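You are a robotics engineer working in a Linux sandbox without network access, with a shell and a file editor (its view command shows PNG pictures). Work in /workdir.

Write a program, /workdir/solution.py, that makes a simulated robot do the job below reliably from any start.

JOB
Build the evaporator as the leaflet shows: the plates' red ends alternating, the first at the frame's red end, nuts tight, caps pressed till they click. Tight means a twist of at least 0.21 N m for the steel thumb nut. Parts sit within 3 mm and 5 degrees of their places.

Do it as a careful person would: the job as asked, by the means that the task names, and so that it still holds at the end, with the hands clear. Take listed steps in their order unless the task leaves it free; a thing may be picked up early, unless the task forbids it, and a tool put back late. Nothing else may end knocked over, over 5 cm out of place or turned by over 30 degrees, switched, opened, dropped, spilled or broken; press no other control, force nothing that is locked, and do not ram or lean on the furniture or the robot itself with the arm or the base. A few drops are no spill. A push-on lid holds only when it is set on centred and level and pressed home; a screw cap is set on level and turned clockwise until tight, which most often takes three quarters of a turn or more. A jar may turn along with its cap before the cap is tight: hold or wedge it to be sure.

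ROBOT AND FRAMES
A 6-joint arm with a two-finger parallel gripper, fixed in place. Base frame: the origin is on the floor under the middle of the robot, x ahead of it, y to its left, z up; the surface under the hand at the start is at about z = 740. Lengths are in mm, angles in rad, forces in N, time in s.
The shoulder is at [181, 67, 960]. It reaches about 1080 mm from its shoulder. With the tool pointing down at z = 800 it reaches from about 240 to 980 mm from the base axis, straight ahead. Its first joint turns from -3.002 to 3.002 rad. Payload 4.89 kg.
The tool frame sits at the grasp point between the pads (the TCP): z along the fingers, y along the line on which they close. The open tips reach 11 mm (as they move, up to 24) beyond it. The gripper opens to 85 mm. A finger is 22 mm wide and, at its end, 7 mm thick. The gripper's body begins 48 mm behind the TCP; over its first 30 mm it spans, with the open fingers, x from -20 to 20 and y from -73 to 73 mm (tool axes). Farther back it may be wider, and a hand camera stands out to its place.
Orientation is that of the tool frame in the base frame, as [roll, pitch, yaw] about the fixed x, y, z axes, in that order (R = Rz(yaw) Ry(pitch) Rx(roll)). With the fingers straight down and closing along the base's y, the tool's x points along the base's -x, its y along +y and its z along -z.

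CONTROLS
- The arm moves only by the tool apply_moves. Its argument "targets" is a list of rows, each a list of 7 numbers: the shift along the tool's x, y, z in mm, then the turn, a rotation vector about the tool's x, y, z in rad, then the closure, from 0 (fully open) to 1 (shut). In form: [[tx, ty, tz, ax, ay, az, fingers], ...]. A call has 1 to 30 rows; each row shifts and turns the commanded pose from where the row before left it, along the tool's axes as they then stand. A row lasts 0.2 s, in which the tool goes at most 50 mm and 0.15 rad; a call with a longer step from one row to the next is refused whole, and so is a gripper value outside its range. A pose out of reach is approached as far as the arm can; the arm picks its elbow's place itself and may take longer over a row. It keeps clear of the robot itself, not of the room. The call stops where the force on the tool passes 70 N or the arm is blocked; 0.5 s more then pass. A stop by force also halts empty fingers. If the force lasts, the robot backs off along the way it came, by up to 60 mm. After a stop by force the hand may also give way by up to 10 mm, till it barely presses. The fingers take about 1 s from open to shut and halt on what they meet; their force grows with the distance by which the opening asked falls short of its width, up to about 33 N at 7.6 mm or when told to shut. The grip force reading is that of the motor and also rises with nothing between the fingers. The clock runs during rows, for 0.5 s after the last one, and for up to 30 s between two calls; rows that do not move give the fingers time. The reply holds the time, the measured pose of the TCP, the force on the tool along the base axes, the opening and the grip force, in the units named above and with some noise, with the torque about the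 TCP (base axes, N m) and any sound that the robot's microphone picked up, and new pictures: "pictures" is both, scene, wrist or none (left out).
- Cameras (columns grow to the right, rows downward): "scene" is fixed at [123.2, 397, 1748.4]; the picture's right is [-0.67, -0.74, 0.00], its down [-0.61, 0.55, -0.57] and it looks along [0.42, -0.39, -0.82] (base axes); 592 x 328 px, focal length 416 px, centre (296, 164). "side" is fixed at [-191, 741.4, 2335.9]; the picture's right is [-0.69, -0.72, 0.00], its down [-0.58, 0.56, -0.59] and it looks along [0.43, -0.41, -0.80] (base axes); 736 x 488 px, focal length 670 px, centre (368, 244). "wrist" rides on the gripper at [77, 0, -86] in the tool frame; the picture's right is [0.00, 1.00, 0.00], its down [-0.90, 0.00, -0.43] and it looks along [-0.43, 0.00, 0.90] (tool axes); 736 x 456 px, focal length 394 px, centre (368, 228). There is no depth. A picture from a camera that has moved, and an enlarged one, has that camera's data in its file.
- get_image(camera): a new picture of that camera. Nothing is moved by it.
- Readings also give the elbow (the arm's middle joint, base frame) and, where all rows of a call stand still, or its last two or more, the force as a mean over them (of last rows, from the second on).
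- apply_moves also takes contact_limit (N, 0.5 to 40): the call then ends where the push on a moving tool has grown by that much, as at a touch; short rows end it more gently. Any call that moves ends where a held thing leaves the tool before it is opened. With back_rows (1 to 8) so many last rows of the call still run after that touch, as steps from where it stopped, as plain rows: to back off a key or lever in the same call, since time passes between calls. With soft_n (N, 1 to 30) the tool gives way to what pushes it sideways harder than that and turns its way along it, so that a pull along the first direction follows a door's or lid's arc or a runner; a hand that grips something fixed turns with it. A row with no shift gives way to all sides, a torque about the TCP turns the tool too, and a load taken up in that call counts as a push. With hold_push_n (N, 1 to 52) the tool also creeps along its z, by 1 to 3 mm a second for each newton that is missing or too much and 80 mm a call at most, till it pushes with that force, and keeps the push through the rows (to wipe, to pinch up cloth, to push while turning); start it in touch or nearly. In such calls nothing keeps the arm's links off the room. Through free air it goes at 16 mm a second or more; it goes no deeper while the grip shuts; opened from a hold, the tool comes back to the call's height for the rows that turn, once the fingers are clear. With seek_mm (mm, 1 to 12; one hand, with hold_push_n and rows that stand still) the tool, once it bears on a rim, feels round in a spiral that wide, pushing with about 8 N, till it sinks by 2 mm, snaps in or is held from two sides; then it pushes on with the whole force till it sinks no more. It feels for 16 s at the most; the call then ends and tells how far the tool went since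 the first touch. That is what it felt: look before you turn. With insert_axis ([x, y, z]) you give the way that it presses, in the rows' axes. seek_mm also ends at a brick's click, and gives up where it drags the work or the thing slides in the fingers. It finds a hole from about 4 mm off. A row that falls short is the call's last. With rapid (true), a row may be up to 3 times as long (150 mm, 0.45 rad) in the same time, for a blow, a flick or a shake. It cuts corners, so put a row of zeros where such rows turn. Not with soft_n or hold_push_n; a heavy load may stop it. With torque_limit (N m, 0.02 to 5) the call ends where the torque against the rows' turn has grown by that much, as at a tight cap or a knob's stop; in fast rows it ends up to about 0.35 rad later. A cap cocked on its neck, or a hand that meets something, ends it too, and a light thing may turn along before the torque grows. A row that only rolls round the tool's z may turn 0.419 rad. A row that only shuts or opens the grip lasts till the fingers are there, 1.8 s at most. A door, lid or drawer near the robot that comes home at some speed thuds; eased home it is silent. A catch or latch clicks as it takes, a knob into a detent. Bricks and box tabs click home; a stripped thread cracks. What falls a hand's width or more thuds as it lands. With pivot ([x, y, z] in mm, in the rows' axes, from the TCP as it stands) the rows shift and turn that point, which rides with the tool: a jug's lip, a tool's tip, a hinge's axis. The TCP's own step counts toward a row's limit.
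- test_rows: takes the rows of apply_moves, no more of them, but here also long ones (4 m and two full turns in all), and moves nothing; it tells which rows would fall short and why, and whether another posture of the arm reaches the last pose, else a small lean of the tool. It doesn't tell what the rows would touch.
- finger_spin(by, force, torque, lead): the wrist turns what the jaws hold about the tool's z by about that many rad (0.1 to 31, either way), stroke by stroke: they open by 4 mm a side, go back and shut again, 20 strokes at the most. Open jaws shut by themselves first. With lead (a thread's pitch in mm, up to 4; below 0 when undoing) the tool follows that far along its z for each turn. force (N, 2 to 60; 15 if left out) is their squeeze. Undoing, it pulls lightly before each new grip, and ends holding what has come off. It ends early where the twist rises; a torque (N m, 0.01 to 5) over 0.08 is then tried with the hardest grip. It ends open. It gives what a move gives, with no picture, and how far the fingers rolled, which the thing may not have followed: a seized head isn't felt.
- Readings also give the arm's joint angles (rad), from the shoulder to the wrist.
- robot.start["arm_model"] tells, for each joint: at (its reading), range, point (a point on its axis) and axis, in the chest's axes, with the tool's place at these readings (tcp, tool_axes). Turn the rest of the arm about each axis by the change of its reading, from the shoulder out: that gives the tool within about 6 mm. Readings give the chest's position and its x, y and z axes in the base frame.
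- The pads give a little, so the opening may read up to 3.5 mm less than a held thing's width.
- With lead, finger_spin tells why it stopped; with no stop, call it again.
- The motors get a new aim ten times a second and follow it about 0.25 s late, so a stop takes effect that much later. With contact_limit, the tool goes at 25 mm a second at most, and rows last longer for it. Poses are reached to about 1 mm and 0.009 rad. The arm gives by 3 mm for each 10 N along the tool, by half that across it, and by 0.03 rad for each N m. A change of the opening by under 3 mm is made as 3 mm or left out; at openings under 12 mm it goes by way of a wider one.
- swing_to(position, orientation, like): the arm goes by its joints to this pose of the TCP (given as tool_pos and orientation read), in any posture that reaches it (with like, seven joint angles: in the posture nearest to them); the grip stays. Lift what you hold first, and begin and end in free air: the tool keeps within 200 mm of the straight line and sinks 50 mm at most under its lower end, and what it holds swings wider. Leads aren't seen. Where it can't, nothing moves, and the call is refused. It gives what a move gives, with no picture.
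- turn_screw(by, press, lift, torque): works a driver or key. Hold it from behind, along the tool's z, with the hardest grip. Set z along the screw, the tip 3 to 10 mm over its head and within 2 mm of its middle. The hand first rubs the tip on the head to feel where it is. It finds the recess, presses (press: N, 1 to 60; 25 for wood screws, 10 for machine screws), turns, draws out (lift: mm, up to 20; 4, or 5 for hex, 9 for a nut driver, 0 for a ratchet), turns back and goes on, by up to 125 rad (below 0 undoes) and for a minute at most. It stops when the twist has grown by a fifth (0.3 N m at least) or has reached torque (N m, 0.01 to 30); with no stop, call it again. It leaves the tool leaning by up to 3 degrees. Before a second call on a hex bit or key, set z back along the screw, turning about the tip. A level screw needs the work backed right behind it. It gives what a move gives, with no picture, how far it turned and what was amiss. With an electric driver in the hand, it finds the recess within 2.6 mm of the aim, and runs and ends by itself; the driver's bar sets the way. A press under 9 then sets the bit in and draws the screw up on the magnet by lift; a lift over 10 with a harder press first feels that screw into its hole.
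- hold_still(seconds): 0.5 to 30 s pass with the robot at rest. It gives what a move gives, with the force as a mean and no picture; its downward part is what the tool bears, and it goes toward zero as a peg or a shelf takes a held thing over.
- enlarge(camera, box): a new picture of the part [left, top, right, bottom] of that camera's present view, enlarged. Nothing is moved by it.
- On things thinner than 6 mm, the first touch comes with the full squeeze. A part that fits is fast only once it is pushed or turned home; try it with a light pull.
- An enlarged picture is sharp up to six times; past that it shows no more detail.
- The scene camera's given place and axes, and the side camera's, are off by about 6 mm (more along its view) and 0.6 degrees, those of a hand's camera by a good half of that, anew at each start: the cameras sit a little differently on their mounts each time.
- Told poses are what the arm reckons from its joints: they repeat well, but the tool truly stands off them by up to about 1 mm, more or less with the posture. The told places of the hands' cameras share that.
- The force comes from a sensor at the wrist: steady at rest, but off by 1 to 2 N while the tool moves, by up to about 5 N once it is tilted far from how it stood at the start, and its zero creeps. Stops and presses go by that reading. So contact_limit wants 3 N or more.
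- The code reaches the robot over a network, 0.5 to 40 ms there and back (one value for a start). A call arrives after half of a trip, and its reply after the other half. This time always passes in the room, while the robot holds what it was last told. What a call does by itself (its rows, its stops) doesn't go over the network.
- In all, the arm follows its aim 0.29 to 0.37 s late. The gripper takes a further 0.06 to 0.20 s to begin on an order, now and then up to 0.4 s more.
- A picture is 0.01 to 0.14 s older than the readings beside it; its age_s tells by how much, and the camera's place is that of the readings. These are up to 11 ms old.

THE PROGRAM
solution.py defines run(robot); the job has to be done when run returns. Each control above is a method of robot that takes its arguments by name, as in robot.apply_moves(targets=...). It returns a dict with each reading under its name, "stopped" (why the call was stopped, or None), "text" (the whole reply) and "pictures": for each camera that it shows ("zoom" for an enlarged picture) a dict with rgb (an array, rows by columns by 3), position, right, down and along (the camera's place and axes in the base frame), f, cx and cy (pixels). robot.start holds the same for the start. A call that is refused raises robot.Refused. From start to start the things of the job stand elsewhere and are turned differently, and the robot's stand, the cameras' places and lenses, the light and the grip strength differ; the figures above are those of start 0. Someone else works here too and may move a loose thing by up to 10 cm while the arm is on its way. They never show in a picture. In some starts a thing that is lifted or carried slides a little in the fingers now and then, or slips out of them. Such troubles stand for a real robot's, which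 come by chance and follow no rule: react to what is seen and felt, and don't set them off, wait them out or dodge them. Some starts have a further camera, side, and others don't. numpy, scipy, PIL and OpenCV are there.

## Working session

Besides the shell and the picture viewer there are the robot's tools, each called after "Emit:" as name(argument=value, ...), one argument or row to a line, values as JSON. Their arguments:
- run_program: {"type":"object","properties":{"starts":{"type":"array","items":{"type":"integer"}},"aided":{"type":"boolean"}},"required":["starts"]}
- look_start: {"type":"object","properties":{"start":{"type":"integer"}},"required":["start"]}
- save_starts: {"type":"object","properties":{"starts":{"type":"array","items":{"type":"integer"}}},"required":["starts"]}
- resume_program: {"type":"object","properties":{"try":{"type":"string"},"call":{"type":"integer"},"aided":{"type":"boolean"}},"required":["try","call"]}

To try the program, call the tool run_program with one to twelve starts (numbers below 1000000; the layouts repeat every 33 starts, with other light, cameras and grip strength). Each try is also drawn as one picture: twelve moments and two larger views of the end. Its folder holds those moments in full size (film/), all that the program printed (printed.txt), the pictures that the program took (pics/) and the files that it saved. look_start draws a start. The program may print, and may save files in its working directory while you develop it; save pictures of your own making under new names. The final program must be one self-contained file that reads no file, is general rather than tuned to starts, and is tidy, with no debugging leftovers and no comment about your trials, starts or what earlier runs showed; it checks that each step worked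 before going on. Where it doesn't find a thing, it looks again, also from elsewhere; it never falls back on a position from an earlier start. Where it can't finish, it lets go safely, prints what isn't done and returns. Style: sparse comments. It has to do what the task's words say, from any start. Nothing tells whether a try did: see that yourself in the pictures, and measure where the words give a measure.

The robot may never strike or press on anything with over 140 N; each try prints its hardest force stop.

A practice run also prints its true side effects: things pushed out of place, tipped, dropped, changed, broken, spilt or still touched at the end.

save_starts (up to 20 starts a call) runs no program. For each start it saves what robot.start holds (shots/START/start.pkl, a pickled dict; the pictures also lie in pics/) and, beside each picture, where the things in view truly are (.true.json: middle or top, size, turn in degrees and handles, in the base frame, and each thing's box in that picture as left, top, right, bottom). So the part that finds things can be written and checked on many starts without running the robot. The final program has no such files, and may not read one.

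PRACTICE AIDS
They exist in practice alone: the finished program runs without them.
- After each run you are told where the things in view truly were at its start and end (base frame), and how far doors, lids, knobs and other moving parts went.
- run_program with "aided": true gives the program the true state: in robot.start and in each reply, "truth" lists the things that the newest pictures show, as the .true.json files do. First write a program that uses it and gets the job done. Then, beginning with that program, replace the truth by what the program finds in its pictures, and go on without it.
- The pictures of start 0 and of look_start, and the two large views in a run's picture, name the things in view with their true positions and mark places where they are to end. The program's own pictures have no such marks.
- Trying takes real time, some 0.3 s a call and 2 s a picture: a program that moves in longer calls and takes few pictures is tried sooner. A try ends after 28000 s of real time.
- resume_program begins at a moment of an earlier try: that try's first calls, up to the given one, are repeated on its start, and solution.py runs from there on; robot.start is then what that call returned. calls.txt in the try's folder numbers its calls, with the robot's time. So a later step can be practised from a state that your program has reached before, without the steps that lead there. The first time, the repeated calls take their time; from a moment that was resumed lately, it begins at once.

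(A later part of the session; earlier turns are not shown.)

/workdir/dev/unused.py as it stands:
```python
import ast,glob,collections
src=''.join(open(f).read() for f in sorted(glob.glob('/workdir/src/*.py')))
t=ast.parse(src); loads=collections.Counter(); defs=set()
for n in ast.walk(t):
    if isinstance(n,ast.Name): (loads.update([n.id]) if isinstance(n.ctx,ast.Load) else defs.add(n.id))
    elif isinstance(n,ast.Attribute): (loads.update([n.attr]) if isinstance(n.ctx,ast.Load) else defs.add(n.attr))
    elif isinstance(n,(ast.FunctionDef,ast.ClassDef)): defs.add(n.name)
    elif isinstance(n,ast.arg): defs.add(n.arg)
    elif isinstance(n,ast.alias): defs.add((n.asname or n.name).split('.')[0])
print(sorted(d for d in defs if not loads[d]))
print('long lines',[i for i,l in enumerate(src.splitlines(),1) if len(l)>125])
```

```bash
cd /workdir && sed -n 400,760p src/c_job.py
```

```text
                self.notice(kind, view)
        self.forget(part, pose)
        self.go(self.raised(pose @ grip))
        for up, options in ((32, {}), (0, dict(step=4, contact_limit=6))):
            tool = (pose @ grip).shifted(up * UP)
            arrived = arm.settle(tool, **options) or norm(arm.pose.t - tool.t) < 2.5
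            view = self.look()
            seen = refit(part, pose, view, least - 0.15) or rough and pose
            if not (arrived and seen) or apart(seen, pose) > (6 if up or lying else 2.5):
                break
            pose = seen
        else:
            arm.grip(part.width - 6 if part.round else 0)
            if self.fits_grip(part):
                self.held, self.in_hand = part, arm.pose.inv() @ pose
                self.awry = upside_down(part, pose, view) if part.round else abs(grip.t[0]) > 8
                self.see_held(self.look(), lifted=False)
                if part is PLATE:
                    self.ease_off()
                elif part.small:
                    self.bring_in()
                self.rise()
                return True
            arm.grip(part.opening)
        self.missed.append(tool)
        self.rise()
        return False

    def ease_off(self):
        """Shifts and turns the plate just gripped away from studs and pins that it would rub on as it rises."""
        plate = self.arm.aim @ self.in_hand
        posts = self.frame.at([(x, y, plate.t[2] - TABLE) for x, y in STUDS + PINS])

        def gaps(pose):
            return (np.abs(pose.inv().at(posts)) - PLATE.box[1])[:, :2].max(1)

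        beside = gaps(plate) > 1
        if np.any(gaps(plate)[beside] < 8):
            eased = (plate @ flat(0, y, 0, turn) for y in (0, -3, 3) for turn in (0, -0.06, 0.06))
            self.arm.move(max(eased, key=lambda pose: gaps(pose)[beside].min()).shifted(2 * UP) @ self.in_hand.inv())

    def let_go(self):
        self.held = None
        self.arm.grip(min(self.arm.gap + 12, FULL_GAP))
        self.rise()

    def set_down(self, tool):
        """Lowers what is held until it touches, and eases the grip."""
        arm = self.arm
        self.go(self.raised(tool))
        if arm.settle(tool.shifted(25 * UP), step=15, contact_limit=8):
            arm.move(tool.shifted(-UP), step=3, contact_limit=4)
        self.check_grip()
        arm.grip(arm.gap + 4)

    def put_aside(self):
        """Sets down whatever is still between the fingers: a plate where one lay, a nut or cap inside a rack."""
        arm, part, self.held = self.arm, self.held, None
        for _ in range(4):
            arm.grip(0)
            if arm.gap < 4:
                break
            with suppress(Slipped):
                self.rise()
                if part in self.berths:
                    self.loose[part].append(spot := self.free_berth(part))
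                    self.set_down(spot @ self.in_hand.inv())
                else:
                    self.set_down(self.in_rack())
                    arm.grip(FULL_GAP)
            self.let_go()
        self.let_go()
        self.lost_at = arm.aim.t

    def in_rack(self):
        """The tool's pose with the fingertips in the middle of the nearer rack, whose rails keep a part from rolling off."""
        nearest = min(self.berths[PLATE], key=partial(apart, self.arm.aim))
        middle = np.mean([pose.t for pose in self.berths[PLATE] if apart(pose, nearest) < 300], 0)
        tools = (Pose([*middle[:2], TABLE + 2 + tip_reach(self.arm.gap)], down(nearest.yaw + turn)) for turn in (0, np.pi))
        return min(tools, key=lambda tool: abs(self.arm.roll(tool)))

    def free_berth(self, part):
        def worth(spot):
            tool = spot @ self.in_hand.inv()
            free = all(apart(spot, other) > 45 for poses in self.loose.values() for other in poses)
            return free, self.arm.reaches(self.raised(tool)), -norm(tool.t - self.arm.base)

        return max((pose @ flat(0, 0, 0, turn) for pose in self.berths[part] for turn in (0, np.pi)), key=worth)

    # ---- righting a fallen nut or cap

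    def clear_spot(self):
        """Where the pressure plate lay; x runs along the frame, the way that leaves the arm most room to swing."""
        middle = self.berths[COVER][0].t
        middle = middle + 25 * unit((middle - self.frame.t) * [1, 1, 0])
        spots = [flat(*middle[:2], TABLE, self.frame.yaw + turn) for turn in (0, np.pi)]
        return max(spots, key=lambda spot: norm(self.arm.forearm_end(spot @ Pose([0, 0, 25], down(0, -0.96))) - self.arm.base))

    def tip_over(self, part, spot, lying):
        """Gives the part on a spot a quarter turn: grips it from one side and sets it down from the other.
        The pads' corners stay just off the table both times."""
        def hand(x, z, pitch):
            R = down(0, pitch)
            return spot @ Pose(vec(x, 0, z) - R[:, 2] * tip_reach(part.width), R)

        arm = self.arm
        along, up = (part.height / 2, part.width / 2) if lying else (part.width / 2, part.height / 2)
        first, last = hand(7.3 - along, 10, -0.96), hand(up - 10, 7.3, 0.61)
        arm.move(hand(0, 16, 0), hand(7.3 - along, 16, -0.5), first.shifted(6 * UP), gap=part.opening)
        arm.settle(first, step=3, contact_limit=6)
        arm.grip(0)
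        if self.fits_grip(part):
            arm.move(first.shifted(25 * UP), last.shifted(25 * UP), step=15)
        if self.fits_grip(part):
            arm.settle(last.shifted(6 * UP))
            arm.move(last.shifted(-UP), step=1.5, contact_limit=4)
        tipped = self.fits_grip(part)
        arm.grip(part.width + 4)
        arm.grip(part.opening)
        return tipped

    def stand_up(self, part):
        """Takes the fallen nut or cap that is held to the clear spot, and there tips it onto an end."""
        spot, lying = self.clear_spot(), self.held is not part
        seat = self.choose_turn(self.frame.inv() @ spot @ flat(0, 0, 0, np.pi / 2))
        self.set_down(self.frame @ seat @ self.in_hand.inv())
        self.let_go()
        self.go(self.raised(Pose(spot.t, down(spot.yaw))), part.opening)
        if lying or self.tip_over(part, spot, False):
            self.tip_over(part, spot, True)
        self.rise()
        self.lost_at = spot.t
        self.loose[part].append(spot)

    # ---- putting in place

    def choose_turn(self, seat):
        """The seat, turned as far as the held part allows to where the hand has most room."""
        part = self.held
        turns = np.arange(0, 6.28, np.pi / 18) if part.round else [0] if part is PLATE else [0, np.pi]
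        boxes = self.leaflet + [(pose, (low, high)) for pose, (low, high) in self.bulk() + self.studs()
                                if norm((low + high)[:2] / 2 - seat.t[:2]) > 5 or high[0] - low[0] > 40]

        def worth(turned):
            tool = self.frame @ turned @ self.in_hand.inv()
            room = self.room(tool, part.width + 12, boxes) if self.arm.reaches(tool.shifted(60 * UP)) else -100
            return min(room, 8) - 0.5 * abs(self.arm.roll(tool))

        return max((seat @ flat(0, 0, 0, turn) for turn in turns), key=worth)

    def aim_at(self, seat):
        """The tool's pose that seats the held part, from one view of both, and whether that showed the frame."""
        part, turned = self.held, self.choose_turn(seat)
        tool = self.raised(self.frame @ turned @ self.in_hand.inv())
        along, across, _ = self.frame.R.T
        if part.round:
            aside = -50 * unit(tool.R[:, 0] * [1, 1, 0])
        elif part is COVER:
            aside = 135 * across * np.sign(across @ (self.arm.base - tool.t))
        else:
            aside = along * np.clip(along @ (self.arm.aim.t - tool.t), -170, 170)
        self.go(tool.shifted(aside))
        view = self.look()
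        seen = self.see_held(view)
        x, _, z = self.in_hand.inv().at([0, 0, tip_reach(part.width)])
        if part.round and not seen or part is PLATE and (abs(x) > 13 or z > 1):
            raise Slipped("the part has shifted in the fingers")
        sure = self.see_frame(view)
        target = (self.frame if part.round else self.frame_for(tool)) @ turned
        if part.round:
            post = self.frame @ flat(*seat.t[:2], 0)
            fit = Fit(STUD_EDGES if part is NUT else PORT_EDGES, post, view, CENTRED)
            if fit.good(0.7) and apart(fit.pose, post) < 3:
                target, sure = target.shifted(fit.pose.t - post.t), True
        return target @ self.in_hand.inv(), sure

    def place(self, seat, entry, slack):
        """Lowers the held part from the height `entry` until it rests within `slack` of its seat in the frame."""
        arm, part = self.arm, self.held
        for n, aside in enumerate((0, 0, 0.8, -0.8, 1.4, -1.4)):
            before = self.in_hand
            tool, sure = self.aim_at(seat)
            if not sure and (part.round or n == 2):
                self.find_frame()
                continue
            if part is PLATE:
                # A pin that has stopped the plate has tipped that end up; the next try keeps away from it.
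                tipped = np.clip(turn_of(before.R.T @ self.in_hand.R)[1] / 0.03, -1, 1)
                tool = tool.shifted((tool @ self.in_hand).R @ [min(0.4 * n, 1.2) * tipped, aside, 0])
            over = tool.shifted((entry + 5 - seat.t[2]) * UP)
            self.go(self.raised(tool))
            if arm.move(over, step=5, gap=0, contact_limit=8):
                arm.settle(over)
            self.check_grip()
            sinks = arm.move(tool.shifted(-2 * UP), step=4, contact_limit=5)
            sinks = sinks and arm.move(tool.shifted(-9 * UP), step=1.5, contact_limit=4)
            self.check_grip()
            if arm.pose.t[2] - tool.t[2] > slack and sure and part is not PLATE:
                arm.seek()
                self.check_grip()
            if not sinks and arm.pose.t[2] - tool.t[2] <= slack:
                return
            self.rise()
        raise Slipped("the %s does not go onto its place as it is held" % part.name)

    def is_seated(self, part, seat):
        """Looks whether a part sits in its place, from other sides too if the first view does not show it there."""
        def shows_it(view):
            self.see_frame(view)
            fit = Fit(NUT_FACE if part is NUT else part.edges, self.frame @ seat, view, ROUND if part.round else TILTED)
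            off = (self.frame @ seat).inv() @ fit.pose
            return fit.good() and norm(off.t[:2]) < 2.8 and abs(off.t[2]) < 3 and norm(turn_of(off.R)) < 0.05

        self.built.append((part, seat))
        seated = shows_it(self.look()) or any(map(shows_it, self.look_round(self.frame.at(seat.t), TABLE + 190)))
        self.built.pop()
        return seated

    def mount_part(self, part, seat, entry, slack):
        """Fetches a part and puts it in its seat; one that is lost on the way or sits amiss is fetched again."""
        for _ in range(8):
            try:
                self.fetch(part)
                self.place(seat, entry, slack)
                if part is CAP:
                    self.arm.move(self.arm.aim.shifted(-12 * UP), step=1, contact_limit=17)
                self.let_go()
                felt_home = part is NUT
            except Slipped:
                self.put_aside()
                felt_home = False
            self.lost_at = self.arm.aim.t
            if felt_home or apart(self.arm.aim, self.frame @ seat) < 100 and self.is_seated(part, seat):
                self.built.append((part, seat))
                self.lost_at = None
                return
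        raise Failed("the %s could not be put in its place" % part.name)

    # ---- the nuts

    def over_nut(self, stud, top):
        """Brings the open fingers down round a nut on its stud, with the nut's face at about the height `top`."""
        arm = self.arm
        for _ in range(3):
            tool = arm.rolled(self.frame.at([*stud, 135]), -UP, -SWING)
            self.go(tool.shifted(-50 * tool.R[:, 0]), NUT.width + 11)
            view = self.look()
            sure = self.see_frame(view)
            nut = self.frame @ flat(*stud, top - NUT.height)
            fit = Fit(NUT_FACE, nut, view, ROUND)
            if fit.good() and apart(fit.pose, nut) < 3:
                nut = fit.pose
            elif not sure:
                self.find_frame()
                continue
            low = arm.rolled(vec(*nut.t[:2], TABLE + STACK_TOP + COVER_TOP + 3.5 + tip_reach(NUT.width)), -UP, -SWING)
            arm.move(self.raised(low), low.shifted(24 * UP))
            if arm.move(low, step=5, contact_limit=7):
                return low
            self.rise()
        raise Failed("the fingers do not get round a nut")

    def stroke(self, low, snug):
        """Grips the nut, turns it until it is tight, the pads slip on it or the wrist's swing ends, and lets go.
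        Gives the twist that the nut stood at once, and the most that it stood."""
        arm = self.arm
        arm.settle(low)
        zero, at_once, most, now = arm.read["wrist_torque"][2], 0.0, 0.0, 0.0
        arm.grip(0)
        if abs(arm.gap - NUT.width) > 4.5:
            raise Failed("there is no nut on a stud")
        if snug or not arm.twist(2 * SWING, torque_limit=0.15):
            while most < TIGHT and arm.roll(arm.pose) < SWING and (most < HOLDING or now > most - 0.13):
                early = arm.roll(arm.pose) < 0.75 - SWING
                arm.twist(0.08 if early or most > 0.28 else 0.16)
                now = arm.read["wrist_torque"][2] - zero
                most = max(most, now)
                at_once = most if early else at_once
        arm.grip(NUT.width + 11)
        return at_once, most

    def add_nut(self, stud):
        """Sets a nut on a stud and runs it down nearly to the pressure plate."""
        self.mount_part(NUT, flat(*stud, THREAD_START), STUD_TOP, 7)
        low = self.over_nut(stud, THREAD_START + NUT.height)
        for n in range(7):
            if n:
                self.arm.twist(-2 * SWING)
            if self.stroke(low, False)[1] > 0:
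                break
        self.rise()

    def tighten(self):
        """Goes round the nuts crosswise until none of them gives any more."""
        most = dict.fromkeys(STUDS, 0.0)
        for _ in range(14):
            holding = 0
            for stud in STUDS:
                low = self.over_nut(stud, STACK_TOP + COVER_TOP + NUT.height)
                at_once, most[stud] = self.stroke(low, most[stud] > 0.15)
                holding += at_once >= HOLDING
                self.rise()
            if holding == len(STUDS):
                return
        raise Failed("the nuts do not come tight")

    # ---- the caps

    def add_cap(self, port):
        """Presses a cap onto a port; if that gives no click, the shut fingertips press it again."""
        arm = self.arm
        arm.sounds.clear()
        self.mount_part(CAP, flat(*port, CAP_SEAT), STACK_TOP + PORT_TOP, 5)
        if not arm.clicked():
            top = arm.rolled(self.frame.at([*port, CAP_SEAT + CAP.height + tip_reach(0)]), -UP, 0)
            self.go(self.raised(top), 0)
            arm.grip(0)
            arm.move(top.shifted(8 * UP), step=10)
            arm.move(top.shifted(-12 * UP), step=1, contact_limit=26)
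            high = arm.pose.t[2] - top.t[2]
            self.rise()
            if not arm.clicked() and abs(high) > 2:
                raise Failed("a cap does not click home")

    # ---- the whole

    def steps(self):
        plates = [flat(0, 0, BED + k * PLATE_PITCH, k * np.pi) for k in range(PLATE.count)]
        return ([("finding the parts", self.begin)]
                + [("plate %d" % k, partial(self.mount_part, PLATE, seat, PIN_TOP, 11)) for k, seat in enumerate(plates, 1)]
                + [("the pressure plate", partial(self.mount_part, COVER, flat(0, 0, STACK_TOP), STUD_TOP, 11))]
                + [("nut %d" % k, partial(self.add_nut, stud)) for k, stud in enumerate(STUDS, 1)]
                + [("tightening the nuts", self.tighten)]
                + [("cap %d" % k, partial(self.add_cap, port)) for k, port in enumerate(PORTS, 1)])

    def stand_clear(self):
        """Puts back what is still held, and lifts the open hand away."""
        if self.held:
            with suppress(Failed):
                self.put_aside()
        self.let_go()
        self.arm.move(self.arm.pulled_in(self.arm.aim.shifted(50 * UP)))


def run(robot):
    job = Job(robot)
    steps = job.steps()
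    try:
        while steps:
            steps[0][1]()
            steps.pop(0)
        print("The evaporator is built.")
    except (Failed, robot.Refused) as reason:
        print("Stopped: %s. Not done: %s." % (reason, ", ".join(name for name, _ in steps)))
    job.stand_clear()
```

```bash
cd /workdir && cat mk.py && python dev/unused.py; cat dev/chk.sh; cat dev/show.sh; ls runs | tail -15; wc -l runs/038_start84/log.txt; cat dev/trace.py
```

```text
import sys,glob,base64
src=''.join(open(f).read() for f in sorted(glob.glob('/workdir/src/*.py')))
a=sys.argv[1:]
extra=[x for x in a if x.endswith('.py')]; a=[x for x in a if not x.endswith('.py')]
if a!=['final']:
    st,n=(base64.b64encode(open(f'/workdir/{a[0]}/state_{a[1]}.pkl','rb').read()).decode(),int(a[1])) if a else ('',0)
    src+=f'\nSTATE={st!r}\nFIRST_CALL={n}\n'+open('/workdir/dev/trace.py').read()+''.join(open(x).read() for x in extra)
open('/workdir/solution.py','w').write(src); compile(src,'s','exec'); print(len(src.splitlines()),'lines')
['_', '__init__', '__matmul__', 'run']
long lines [633, 966, 1189]
#!/bin/bash
for d in /workdir/runs/$1_start*; do echo "$(basename $d) snaps $(grep -c 'sounds.*snap' $d/log.txt) $(grep stroke $d/log.txt | tail -4 | sed 's/.*stroke \[\([0-9.]*\),.*/\1/' | tr '\n' ' ')"; done
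#!/bin/bash
awk -v a=$2 -v b=$3 '{n=substr($1,2)+0} n>=a&&n<=b' /workdir/runs/$1/log.txt | sed 's/stopped in row \([0-9]*\): the force on the tool.*{/r\1 {/' | cut -c1-${4:-170}; echo
037_start71
037_start76
037_start77
038_start83
038_start84
038_start85
038_start86
038_start87
038_start88
038_start89
038_start90
038_start91
038_start92
038_start93
038_start94
382 runs/038_start84/log.txt


import pickle, base64, traceback
np.set_printoptions(precision=1, suppress=True, linewidth=220, legacy='1.25')
KINDS = [PLATE, COVER, NUT, CAP, LYING_NUT, LYING_CAP]
class TooLong(Exception): pass
Arm.force = property(lambda s: np.array(s.read.get('mean force', s.read['force']), float))
class Counted:
    def __init__(s, robot): s.r, s.n, s.start, s.Refused, s.t = robot, FIRST_CALL, robot.start, robot.Refused, 0
    def __getattr__(s, k):
        f = getattr(s.r, k)
        def g(**kw):
            s.n += 1
            if s.n > 2500: raise TooLong
            r = f(**kw); s.t = r.get('time_s', s.t)
            extra = {a: b for a, b in r.items() if 'sound' in a or 'hear' in a or a.startswith('out of') or 'seek' in a}
            if r.get('stopped') or extra:
                log('   !', {a: b for a, b in kw.items() if a not in ('targets', 'insert_axis')}, r.get('tool_pos'), 'F', r.get('force'), 'gap', r.get('finger_gap'), (r.get('stopped') or '')[:60], extra)
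            return r
        return g
LOG = open('log.txt', 'w'); LOOKS = {}; BRIEF = []
def log(*a): print('[%d %.1fs]' % (R.n, R.t), *a, file=LOG, flush=True)
def ps(p): return '%s r%s' % (p.t, np.degrees(turn_of(p.R)))
def fl(p): return '%s y%.1f tilt%.1f' % (p.t, np.degrees(p.yaw), np.degrees(np.arccos(min(1, p.R[2, 2]))))
LAST = []
_fit = Fit.__init__
def fit(s, e, p, *a, **k):
    _fit(s, e, p, *a, **k); s.first = p; LAST[:] = [s]
Fit.__init__ = fit
def lf(): f = LAST[0]; return 'share %.2f n %d firm %.0f z %.1f' % (f.share, f.count, f.firmness, f.pose.t[2])
def lo(): f = LAST[0]; return lf() + ' off %s' % (f.pose.t - f.first.t).round(2).tolist()
def hook(cls, name):
    def deco(f):
        old = getattr(cls, name)
        setattr(cls, name, lambda s, *a, **k: f(s, lambda: old(s, *a, **k), *a, **k))
    return deco
def pack(j):
    P = lambda p: (p.t, p.R)
    return dict(sightings=[(P(a), P(b)) for a, b in j.sightings], base=j.arm.base, eye=P(j.eye), mount=j.mount, frame=P(j.frame or j.eye), leaflet=[(P(p), b) for p, b in j.leaflet], racks=[(P(p), b) for p, b in j.racks],
                loose=[[P(p) for p in j.loose[k]] for k in KINDS], built=[(KINDS.index(k), P(p)) for k, p in j.built], step=getattr(j, 'step', 0), berths=[[P(p) for p in j.berths.get(k, [])] for k in KINDS[:2]])
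def unpack(j, d):
    P = lambda p: Pose(*p); j.eye = P(d['eye'])
    j.mount, j.frame, j.leaflet, j.racks = d['mount'], P(d['frame']), [(P(p), b) for p, b in d['leaflet']], [(P(p), b) for p, b in d['racks']]
    j.loose = {k: [P(p) for p in L] for k, L in zip(KINDS, d['loose'] + [[], []])}; j.built = [(KINDS[k], P(p)) for k, p in d['built']]
    j.sightings = [(P(a), P(b)) for a, b in d.get('sightings', [])]; j.surveys = 1; j.berths = {k: [P(p) for p in L] for k, L in zip(KINDS, d['berths'])} if 'berths' in d else {PLATE: [], COVER: [Pose(d['clearing'])]}
    return d.get('step') or len(j.built) + 1
@hook(Job, 'steps')
def _(s, f):
    def wrapped(i, name, g):
        def h():
            s.step = i; pickle.dump(pack(s), open('state_%d.pkl' % R.n, 'wb')); log('STEP', name); g()
        return name, h
    first = unpack(s, pickle.loads(base64.b64decode(STATE))) if STATE else 0
    return [wrapped(i, *x) for i, x in enumerate(f())][first:LAST_STEP]
LAST_STEP = None
@hook(Job, 'begin')
def _(s, f):
    f(); log('BEGIN mount', s.mount[:3], np.degrees(s.mount[3:]).round(2).tolist(), 'frame', fl(s.frame), 'leaflet', len(s.leaflet), [len(s.loose[k]) for k in KINDS])
    for k in KINDS[2:4]: log('  ', k.name, [(*p.t[:2].round().astype(int).tolist(), int(norm((p.t - s.arm.base)[:2]))) for p in s.loose[k]])
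@hook(Job, 'search')
def _(s, f, part):
    n = R.n
    try: f()
    finally:
        if R.n > n: log('SEARCHED', part.name, R.n - n, [(k.name, fl(p)) for k, p in s.spare(part)]); BRIEF.append('search %s@%d+%d' % (part.name[:5], n, R.n - n))
@hook(Job, 'find_frame')
def _(s, f, *a): log('FIND FRAME'); BRIEF.append('findframe@%d' % R.n); return f()
@hook(Job, 'see_frame')
def _(s, f, *a):
    old = s.frame; r = f(); d = old.inv() @ s.frame
    log('   frame', r, lo(), 'moved', d.t[:2].round(2).tolist(), round(np.degrees(d.yaw), 2)); return r
@hook(Job, 'see_held')
def _(s, f, *a, **k):
    old = s.in_hand; r = f(); d = old.inv() @ s.in_hand
    log('   held', r, lf(), 'moved', d.t.round(2).tolist(), np.degrees(turn_of(d.R)), 'gap', s.arm.gap); return r
@hook(Job, 'take')
def _(s, f, part, pose, grip):
    log(' take', part.name, fl(pose)); r = f()
    if not r: BRIEF.append('miss %s@%d' % (part.name[:5], R.n))
    log(' take ->', r, lf(), 'gap', s.arm.gap, 'lean %.2f roll %.2f' % (np.arccos(min(1, -s.arm.pose.R[2, 2])), s.arm.roll(s.arm.pose))); return r
@hook(Job, 'stand_up')
def _(s, f, part): log('STAND UP', s.held.name); BRIEF.append('standup %s@%d' % (s.held.name, R.n)); f()
@hook(Job, 'tip_over')
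def _(s, f, *a): r = f(); log('  tip', a[2], r); return r
@hook(Job, 'put_aside')
def _(s, f):
    f(); log('PUT ASIDE at', s.arm.pose.t)
    if s.arm.gap > 20: BRIEF.append('aside@%d' % R.n)
@hook(Job, 'aim_at')
def _(s, f, *a):
    r = f(); s.tool = r[0]; s.aims += 1
    if s.held.round: log('   post', lo())
    else: log('   for', (s.frame.inv() @ s.frame_for(r[0])).t[:2].round(2).tolist())
    return r
@hook(Job, 'place')
def _(s, f, *a):
    s.aims = 0; f(); log(' placed: over by', s.arm.pose.t - s.tool.t, 'F', s.arm.force)
    if s.aims > 1: BRIEF.append('aims%d@%d' % (s.aims, R.n))
@hook(Arm, 'seek')
def _(s, f): BRIEF.append('seek@%d' % R.n); f()
@hook(Job, 'is_seated')
def _(s, f, part, seat):
    n = R.n; r = f(); log(' seated', r, lf(), ps((s.frame @ seat).inv() @ LAST[0].pose))
    if R.n > n + 1: BRIEF.append('seated %s@%d' % (r, R.n))
    return r
@hook(Job, 'over_nut')
def _(s, f, *a):
    r = f(); log('   over', a[0], lo()); return r
@hook(Job, 'check_grip')
def _(s, f):
    try: f()
    except Slipped: nm = s.held.name if s.held else 'none'; log('SLIPPED', nm, 'gap', s.arm.gap, s.arm.pose.t); BRIEF.append('slip %s@%d' % (nm[:5], R.n)); raise
TW = []; FS = []
@hook(Arm, 'twist')
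def _(s, f, a, **k):
    r = f()
    if a > 0: TW.append(round(s.read['wrist_torque'][2], 2)); FS.append(norm(s.force[:2]))
    return r
@hook(Job, 'stroke')
def _(s, f, *a):
    TW.clear(); FS.clear(); r = f(); log('   stroke', np.round(r, 2).tolist(), 'to %.2f' % s.arm.roll(s.arm.pose), TW, 'F %.1f' % max(FS)); return r
@hook(Job, 'add_cap')
def _(s, f, *a):
    try: f()
    finally: log(' sounds', s.arm.sounds)
@hook(Job, 'look')
def _(s, f):
    v = f(); LOOKS[R.n] = dict(pack(s), gap=s.arm.gap, held=s.held and (KINDS.index(s.held), s.in_hand.t, s.in_hand.R)); return v
_run = run
def run(robot):
    global R
    R = Counted(robot)
    if STATE: R.start = dict(R.start, pictures=dict(wrist=dict(position=[0, 0, 0], right=[1, 0, 0], down=[0, 1, 0], along=[0, 0, 1]), scene=None))
    try: _run(R)
    except Exception: log(traceback.format_exc()); print(traceback.format_exc()[-300:])
    log('END'); print(R.n, *BRIEF); pickle.dump(LOOKS, open('looks.pkl', 'wb'))
```

```bash
cd /workdir && head -130 runs/038_start84/log.txt | cut -c1-200; cat runs/038_start84/printed.txt
```

```text
[0 0.0s] STEP finding the parts
[31 37.5s] BEGIN mount [-4.  -0.6 -6.9] [-0.17, -0.46, 0.85] frame [ 544.7 -621.3  740. ] y-148.2 tilt0.0 leaflet 1 [8, 1, 4, 4, 0, 0]
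[31 37.5s]    nut [(761, -156, 718), (864, -291, 854), (798, -300, 796), (979, -370, 990)]
[31 37.5s]    cap [(285, -922, 949), (199, -852, 863), (126, -835, 837), (168, -811, 817)]
[31 37.5s] STEP plate 1
[31 37.5s]  take channel plate [ 599.  -288.8  754. ] y-136.9 tilt0.0
[40 55.7s]    held True share 0.97 n 140 firm 45 z 753.3 moved [0.21, -0.56, -0.42] [ 0.  0. -0.] gap 56.0
[41 57.7s]  take -> True share 0.97 n 140 firm 45 z 753.3 gap 56.0 lean 0.02 roll -1.48
[43 59.7s]    held True share 0.97 n 141 firm 44 z 856.2 moved [-0.03, -0.01, -0.1] [-0.2  0.1 -0. ] gap 56.0
[43 59.7s]    frame False share 1.00 n 9 firm 0 z 740.0 off [-1.09, 1.76, -0.0] moved [0.0, 0.0] -0.0
[43 59.7s]    for [0.33, 0.14]
[49 68.6s]    ! {'contact_limit': 5} [544.5, -622.2, 822.7] F [0.4, -1.6, -0.7] gap 56.0 stopped in row 5: the force on the tool changed by as much a {}
[52 70.9s]    held True share 0.96 n 125 firm 40 z 856.8 moved [-0.02, 0.01, 0.17] [ 0.4  2.  -0. ] gap 56.0
[52 70.9s]    frame True share 0.75 n 41 firm 5 z 739.8 off [-1.21, -1.05, -0.17] moved [0.0, 0.0] -0.0
[52 70.9s]    for [0.33, 0.14]
[56 77.0s]    ! {'contact_limit': 5} [544.2, -622.0, 822.8] F [-0.2, -1.2, -1.4] gap 56.0 stopped in row 5: the force on the tool changed by as much a {}
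[59 79.3s]    held True share 0.97 n 125 firm 41 z 856.5 moved [-0.02, 0.01, 0.02] [ 0.2  0.5 -0. ] gap 56.0
[59 79.3s]    frame True share 0.76 n 42 firm 6 z 739.7 off [-1.49, -0.92, -0.31] moved [0.0, 0.0] -0.0
[59 79.3s]    for [0.33, 0.14]
[67 89.8s]    ! {'contact_limit': 5} [544.8, -622.6, 818.9] F [-0.1, 0.5, -0.1] gap 56.0 stopped in row 6: the force on the tool changed by as much a {}
[70 92.3s]    held True share 0.98 n 122 firm 40 z 857.2 moved [-0.09, 0.0, 0.3] [-0.1  3.8 -0.1] gap 56.0
[70 92.3s]    frame True share 0.80 n 43 firm 7 z 739.7 off [-1.27, -0.73, -0.25] moved [0.0, 0.0] -0.0
[70 92.3s]    for [0.33, 0.14]
[74 98.7s]    ! {'contact_limit': 5} [544.7, -621.4, 819.2] F [0.2, -2.0, -1.5] gap 56.0 stopped in row 6: the force on the tool changed by as much a {}
[77 101.0s]    held True share 0.98 n 123 firm 41 z 856.2 moved [0.09, -0.01, -0.04] [-0.3 -2.   0. ] gap 56.0
[77 101.0s]    frame True share 0.74 n 39 firm 5 z 739.6 off [-1.29, -0.95, -0.36] moved [0.0, 0.0] -0.0
[77 101.0s]    for [0.33, 0.14]
[81 108.4s]    ! {'contact_limit': 5} [547.0, -621.7, 797.5] F [-1.2, -1.5, -0.5] gap 56.0 stopped in row 11: the force on the tool changed by as much  {}
[84 110.9s]    held True share 1.00 n 111 firm 40 z 858.5 moved [-0.43, 0.05, 1.66] [ 1.6 13.8 -0.3] gap 56.0
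[84 110.9s]    frame True share 0.78 n 67 firm 7 z 739.8 off [-1.44, -0.85, -0.16] moved [0.0, 0.0] -0.0
[84 110.9s]    for [1.67, -0.04]
[90 119.3s]    ! {'contact_limit': 5} [545.0, -620.8, 821.0] F [1.0, -1.3, -2.3] gap 56.0 stopped in row 5: the force on the tool changed by as much a {}
[102 143.5s] PUT ASIDE at [ 596.1 -290.6  873.5]
[102 143.5s]  take channel plate [ 599.  -288.8  754. ] y43.1 tilt0.0
[116 161.5s]    held True share 0.92 n 118 firm 28 z 753.3 moved [-0.12, 0.88, -0.26] [-0.3 -0.1 -0. ] gap 56.0
[117 163.5s]  take -> True share 0.92 n 118 firm 28 z 753.3 gap 56.0 lean 0.02 roll -1.47
[119 169.1s]    held True share 0.95 n 122 firm 28 z 856.9 moved [-0.04, -0.01, 0.12] [-0.5 -0.  -0. ] gap 56.0
[119 169.1s]    frame False share 0.00 n 0 firm 0 z 740.0 off [0.0, 0.0, 0.0] moved [0.0, 0.0] -0.0
[119 169.1s]    for [-0.46, 0.32]
[125 178.7s]    ! {'contact_limit': 5} [544.8, -622.4, 810.2] F [1.1, -2.2, -0.7] gap 56.0 stopped in row 8: the force on the tool changed by as much a {}
[128 181.2s]    held True share 0.98 n 126 firm 31 z 856.4 moved [0.01, 0.01, -0.04] [0.3 0.  0. ] gap 56.0
[128 181.2s]    frame True share 0.81 n 43 firm 6 z 740.3 off [0.49, -0.18, 0.32] moved [0.0, 0.0] -0.0
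[128 181.2s]    for [-0.46, 0.32]
[134 191.9s]    ! {'contact_limit': 4} [545.5, -622.4, 776.6] F [-0.3, -0.1, 0.7] gap 55.6 stopped in row 3: the force on the tool changed by as much a {}
[134 191.9s]  placed: over by [ 1.  -0.6 -0.6] F [-0.3 -0.1  0.7]
[137 194.7s]    frame True share 0.82 n 140 firm 37 z 740.4 off [0.53, 0.01, 0.41] moved [-0.45, 0.27] 0.1
[137 194.7s]  seated True share 0.92 n 171 firm 53 z 764.1 [-0.3  0.1  0.1] r[-0.3  0.1 -0.3]
[137 194.7s] STEP plate 2
[137 194.7s]  take channel plate [ 222.1 -649.9  755.1] y-136.6 tilt0.0
[149 207.6s]    held True share 0.98 n 120 firm 29 z 753.3 moved [-0.05, -0.08, -0.36] [-0.1 -0.1 -0. ] gap 56.0
[150 209.6s]  take -> True share 0.98 n 120 firm 29 z 753.3 gap 56.0 lean 0.00 roll 0.85
[152 214.8s]    held True share 0.98 n 132 firm 31 z 852.9 moved [0.05, -0.01, -2.95] [ 0.   0.3 -0. ] gap 56.0
[152 214.8s]    frame False share 0.00 n 0 firm 0 z 740.0 off [0.0, 0.0, 0.0] moved [0.0, 0.0] 0.0
[152 214.8s]    for [2.13, -0.32]
[160 226.2s]    ! {'contact_limit': 5} [543.5, -622.8, 811.3] F [0.8, -0.6, -1.2] gap 56.0 stopped in row 8: the force on the tool changed by as much a {}
[163 228.7s]    held True share 0.98 n 132 firm 31 z 853.7 moved [0.0, 0.01, -0.07] [ 0.3  0.1 -0. ] gap 56.0
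[163 228.7s]    frame True share 0.73 n 40 firm 5 z 739.9 off [-1.69, -0.91, -0.11] moved [0.0, 0.0] 0.0
[163 228.7s]    for [2.13, -0.32]
[170 238.7s]    ! {'contact_limit': 5} [543.4, -623.0, 812.7] F [0.5, -0.8, -1.4] gap 56.0 stopped in row 8: the force on the tool changed by as much a {}
[173 241.2s]    held True share 0.96 n 132 firm 29 z 853.4 moved [-0.03, -0.0, 0.01] [-0.1  1.1 -0. ] gap 56.0
[173 241.2s]    frame False share 0.75 n 41 firm 6 z 740.0 off [-1.9, -0.66, -0.05] moved [0.0, 0.0] 0.0
[173 241.2s]    for [2.13, -0.32]
[173 241.2s] FIND FRAME
[176 247.6s]    frame False share 0.53 n 85 firm 18 z 738.3 off [-0.04, -1.84, -1.66] moved [0.0, 0.0] 0.0
[178 252.9s]    frame False share 0.62 n 103 firm 29 z 738.6 off [-0.73, -2.16, -1.39] moved [0.0, 0.0] 0.0
[178 252.9s]    frame False share 0.93 n 56 firm 0 z 740.1 off [0.28, 0.17, 0.11] moved [0.0, 0.0] 0.0
[178 252.9s]    frame False share 0.63 n 104 firm 30 z 738.6 off [1.23, -2.57, -1.4] moved [0.0, 0.0] 0.0
[180 258.3s]    frame False share 0.80 n 65 firm 24 z 740.1 off [-1.07, -4.59, 0.07] moved [0.0, 0.0] 0.0
[182 263.7s]    frame False share 0.69 n 66 firm 23 z 740.2 off [-0.94, -1.93, 0.18] moved [0.0, 0.0] 0.0
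[182 263.7s]    frame False share 0.47 n 25 firm 0 z 740.0 off [0.7, 0.44, 0.0] moved [0.0, 0.0] 0.0
[182 263.7s]    frame False share 0.36 n 28 firm 2 z 740.0 off [0.69, 0.65, -0.02] moved [0.0, 0.0] 0.0
[182 263.7s]    frame False share 0.25 n 33 firm 3 z 739.9 off [5.79, -8.05, -0.05] moved [0.0, 0.0] -0.0
[182 263.7s]    frame False share 0.69 n 66 firm 23 z 740.2 off [2.9, -4.07, 0.18] moved [0.0, 0.0] -0.0
[184 269.3s]    frame False share 0.93 n 42 firm 17 z 739.9 off [-2.53, 0.27, -0.1] moved [0.0, 0.0] 0.0
[186 274.7s]    frame True share 0.92 n 54 firm 19 z 739.7 off [0.66, -1.64, -0.3] moved [0.0, 0.0] 0.0
[188 276.1s]    held True share 0.99 n 140 firm 32 z 850.5 moved [0.06, -0.03, -3.72] [ 0.1 -0.2  0. ] gap 56.0
[188 276.1s]    frame False share 0.49 n 26 firm 3 z 740.1 off [-1.22, -1.09, 0.12] moved [0.0, 0.0] 0.0
[188 276.1s]    for [2.13, -0.32]
[192 284.6s]    ! {'contact_limit': 5} [543.2, -623.5, 787.2] F [-0.3, -0.2, 0.2] gap 56.0 stopped in row 15: the force on the tool changed by as much  {}
[192 284.6s]  placed: over by [ 0.4 -1.3 -0.4] F [-0.3 -0.2  0.2]
[195 287.7s]    frame True share 0.60 n 107 firm 16 z 740.4 off [-0.08, 0.34, 0.38] moved [0.0, 0.0] 0.0
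[195 287.7s]  seated True share 0.98 n 183 firm 59 z 767.9 [-0.6  0.4 -0.1] r[ 0.5 -0.9 -0.3]
[195 287.7s] STEP plate 3
[195 287.7s]  take channel plate [ 654.6 -351.9  753.7] y-137.9 tilt0.0
[204 297.7s]    held True share 0.95 n 125 firm 28 z 753.5 moved [0.44, -0.13, -0.62] [-0.   0.   0.2] gap 56.0
[205 299.4s]    ! {} [654.9, -352.6, 866.9] F [0.9, 1.0, -0.8] gap 13.2 stopped in row 5: the held thing left the tool; the commande {}
[205 299.4s] SLIPPED channel plate gap 13.2 [ 654.9 -352.6  866.9]
[208 302.9s] PUT ASIDE at [ 654.7 -352.8  873.7]
[210 305.5s] SEARCHED channel plate 2 [('channel plate', '[ 768.7 -474.5  755.5] y-137.9 tilt0.0'), ('channel plate', '[ 280.4 -709.   755.4] y-137.6 tilt0.0'), ('channel plate', '[ 394.5 -820.5  753.
[210 305.5s]  take channel plate [ 655.  -349.6  754.2] y-138.3 tilt0.0
[223 320.4s]    held True share 0.96 n 130 firm 32 z 753.4 moved [0.46, 0.2, -0.5] [-0.   0.1  0.1] gap 56.0
[224 322.3s]  take -> True share 0.96 n 130 firm 32 z 753.4 gap 56.0 lean 0.02 roll -1.47
[226 324.2s]    held True share 0.95 n 133 firm 37 z 856.2 moved [-0.07, -0.0, -0.05] [-0.1  0.1 -0. ] gap 56.0
[226 324.2s]    frame False share 1.00 n 10 firm 0 z 740.0 off [-1.16, 1.87, -0.0] moved [0.0, 0.0] 0.0
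[226 324.2s]    for [2.13, -0.32]
[231 332.4s]    ! {'contact_limit': 5} [544.2, -622.7, 814.3] F [-0.3, 0.4, -0.7] gap 56.0 stopped in row 7: the force on the tool changed by as much a {}
[234 334.9s]    held True share 0.96 n 134 firm 37 z 855.5 moved [0.03, -0.0, -0.04] [-0.1 -0.1  0. ] gap 56.0
[234 334.9s]    frame True share 0.74 n 40 firm 5 z 739.8 off [-1.8, -0.83, -0.21] moved [0.0, 0.0] 0.0
[234 334.9s]    for [2.13, -0.32]
[238 341.6s]    ! {'contact_limit': 5} [543.9, -622.8, 809.9] F [0.7, -1.1, -1.9] gap 56.0 stopped in row 8: the force on the tool changed by as much a {}
[241 344.1s]    held True share 0.94 n 130 firm 33 z 856.8 moved [0.0, 0.0, 0.01] [ 0.1 -0.   0. ] gap 56.0
[241 344.1s]    frame False share 0.76 n 41 firm 7 z 739.9 off [-1.94, -0.98, -0.08] moved [0.0, 0.0] 0.0
[241 344.1s]    for [2.13, -0.32]
[241 344.1s] FIND FRAME
[244 350.5s]    frame True share 0.67 n 108 firm 29 z 738.6 off [-1.07, -0.58, -1.44] moved [0.0, 0.0] 0.0
[246 355.9s]    held True share 0.95 n 132 firm 35 z 856.6 moved [-0.01, -0.0, 0.04] [-0.1  0.  -0. ] gap 56.0
[246 355.9s]    frame True share 0.72 n 54 firm 12 z 739.6 off [-1.62, -0.36, -0.4] moved [0.0, 0.0] 0.0
[246 355.9s]    for [2.13, -0.32]
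[250 362.0s]    ! {'contact_limit': 5} [543.9, -621.4, 823.8] F [0.6, -1.7, -1.8] gap 56.0 stopped in row 5: the force on the tool changed by as much a {}
[253 364.3s]    held True share 0.94 n 130 firm 34 z 856.4 moved [0.01, 0.0, 0.04] [ 0.1 -0.2  0. ] gap 56.0
[253 364.3s]    frame False share 0.80 n 45 firm 8 z 739.7 off [-1.89, -0.9, -0.28] moved [0.0, 0.0] 0.0
[253 364.3s]    for [2.08, -0.23]
[257 372.2s]    ! {'contact_limit': 5} [544.5, -622.9, 790.6] F [-0.4, 0.1, 0.8] gap 56.0 stopped in row 14: the force on the tool changed by as much  {}
[257 372.2s]  placed: over by [ 0.6 -1.   5.2] F [-0.4  0.1  0.8]
[260 375.1s]    frame True share 0.67 n 98 firm 12 z 740.7 off [-0.8, -0.12, 0.66] moved [0.0, 0.0] 0.0
[260 375.1s]  seated True share 0.99 n 172 firm 60 z 772.0 [1.1 0.1 0. ] r[-0.5  0.9 -0.3]
[260 375.1s] STEP plate 4
[260 375.1s]  take channel plate [ 280.4 -709.   755.4] y-137.6 tilt0.0
[269 387.4s]    held True share 0.98 n 125 firm 30 z 753.2 moved [-0.19, 0.49, -0.33] [ 0.2 -0.1 -0.1] gap 56.0
[270 389.4s]  take -> True share 0.98 n 125 firm 30 z 753.2 gap 56.0 lean 0.00 roll 0.95
[272 394.4s]    held True share 0.98 n 125 firm 30 z 856.2 moved [0.08, 0.0, -0.02] [0.1 0.  0. ] gap 56.0
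[272 394.4s]    frame False share 0.00 n 0 firm 0 z 740.0 off [0.0, 0.0, 0.0] moved [0.0, 0.0] 0.0
[272 394.4s]    for [2.08, -0.23]
[276 403.4s]    ! {'contact_limit': 5} [543.9, -622.7, 812.0] F [0.3, -1.0, -1.3] gap 56.0 stopped in row 7: the force on the tool changed by as much a {}
[279 405.9s]    held True share 0.97 n 124 firm 29 z 857.0 moved [0.0, 0.0, -0.05] [0.1 0.  0. ] gap 56.0
[279 405.9s]    frame False share 0.78 n 42 firm 7 z 739.9 off [-1.91, -1.16, -0.13] moved [0.0, 0.0] 0.0
[279 405.9s]    for [2.08, -0.23]
[283 412.6s]    ! {'contact_limit': 5} [543.7, -622.7, 812.3] F [0.1, 0.0, -1.5] gap 56.0 stopped in row 8: the force on the tool changed by as much a {}
[286 415.1s]    held True share 0.97 n 124 firm 29 z 855.8 moved [-0.0, 0.0, 0.03] [ 0.2  0.1 -0. ] gap 56.0
[286 415.1s]    frame True share 0.75 n 42 firm 6 z 739.8 off [-1.65, -0.9, -0.2] moved [0.0, 0.0] 0.0
The evaporator is built.
1035 aims2@134 findframe@173 aims4@192 slip chann@205 search chann@208+2 findframe@241 aims5@257 aims4@297 aims2@323 slip chann@388 search chann@391+2
```

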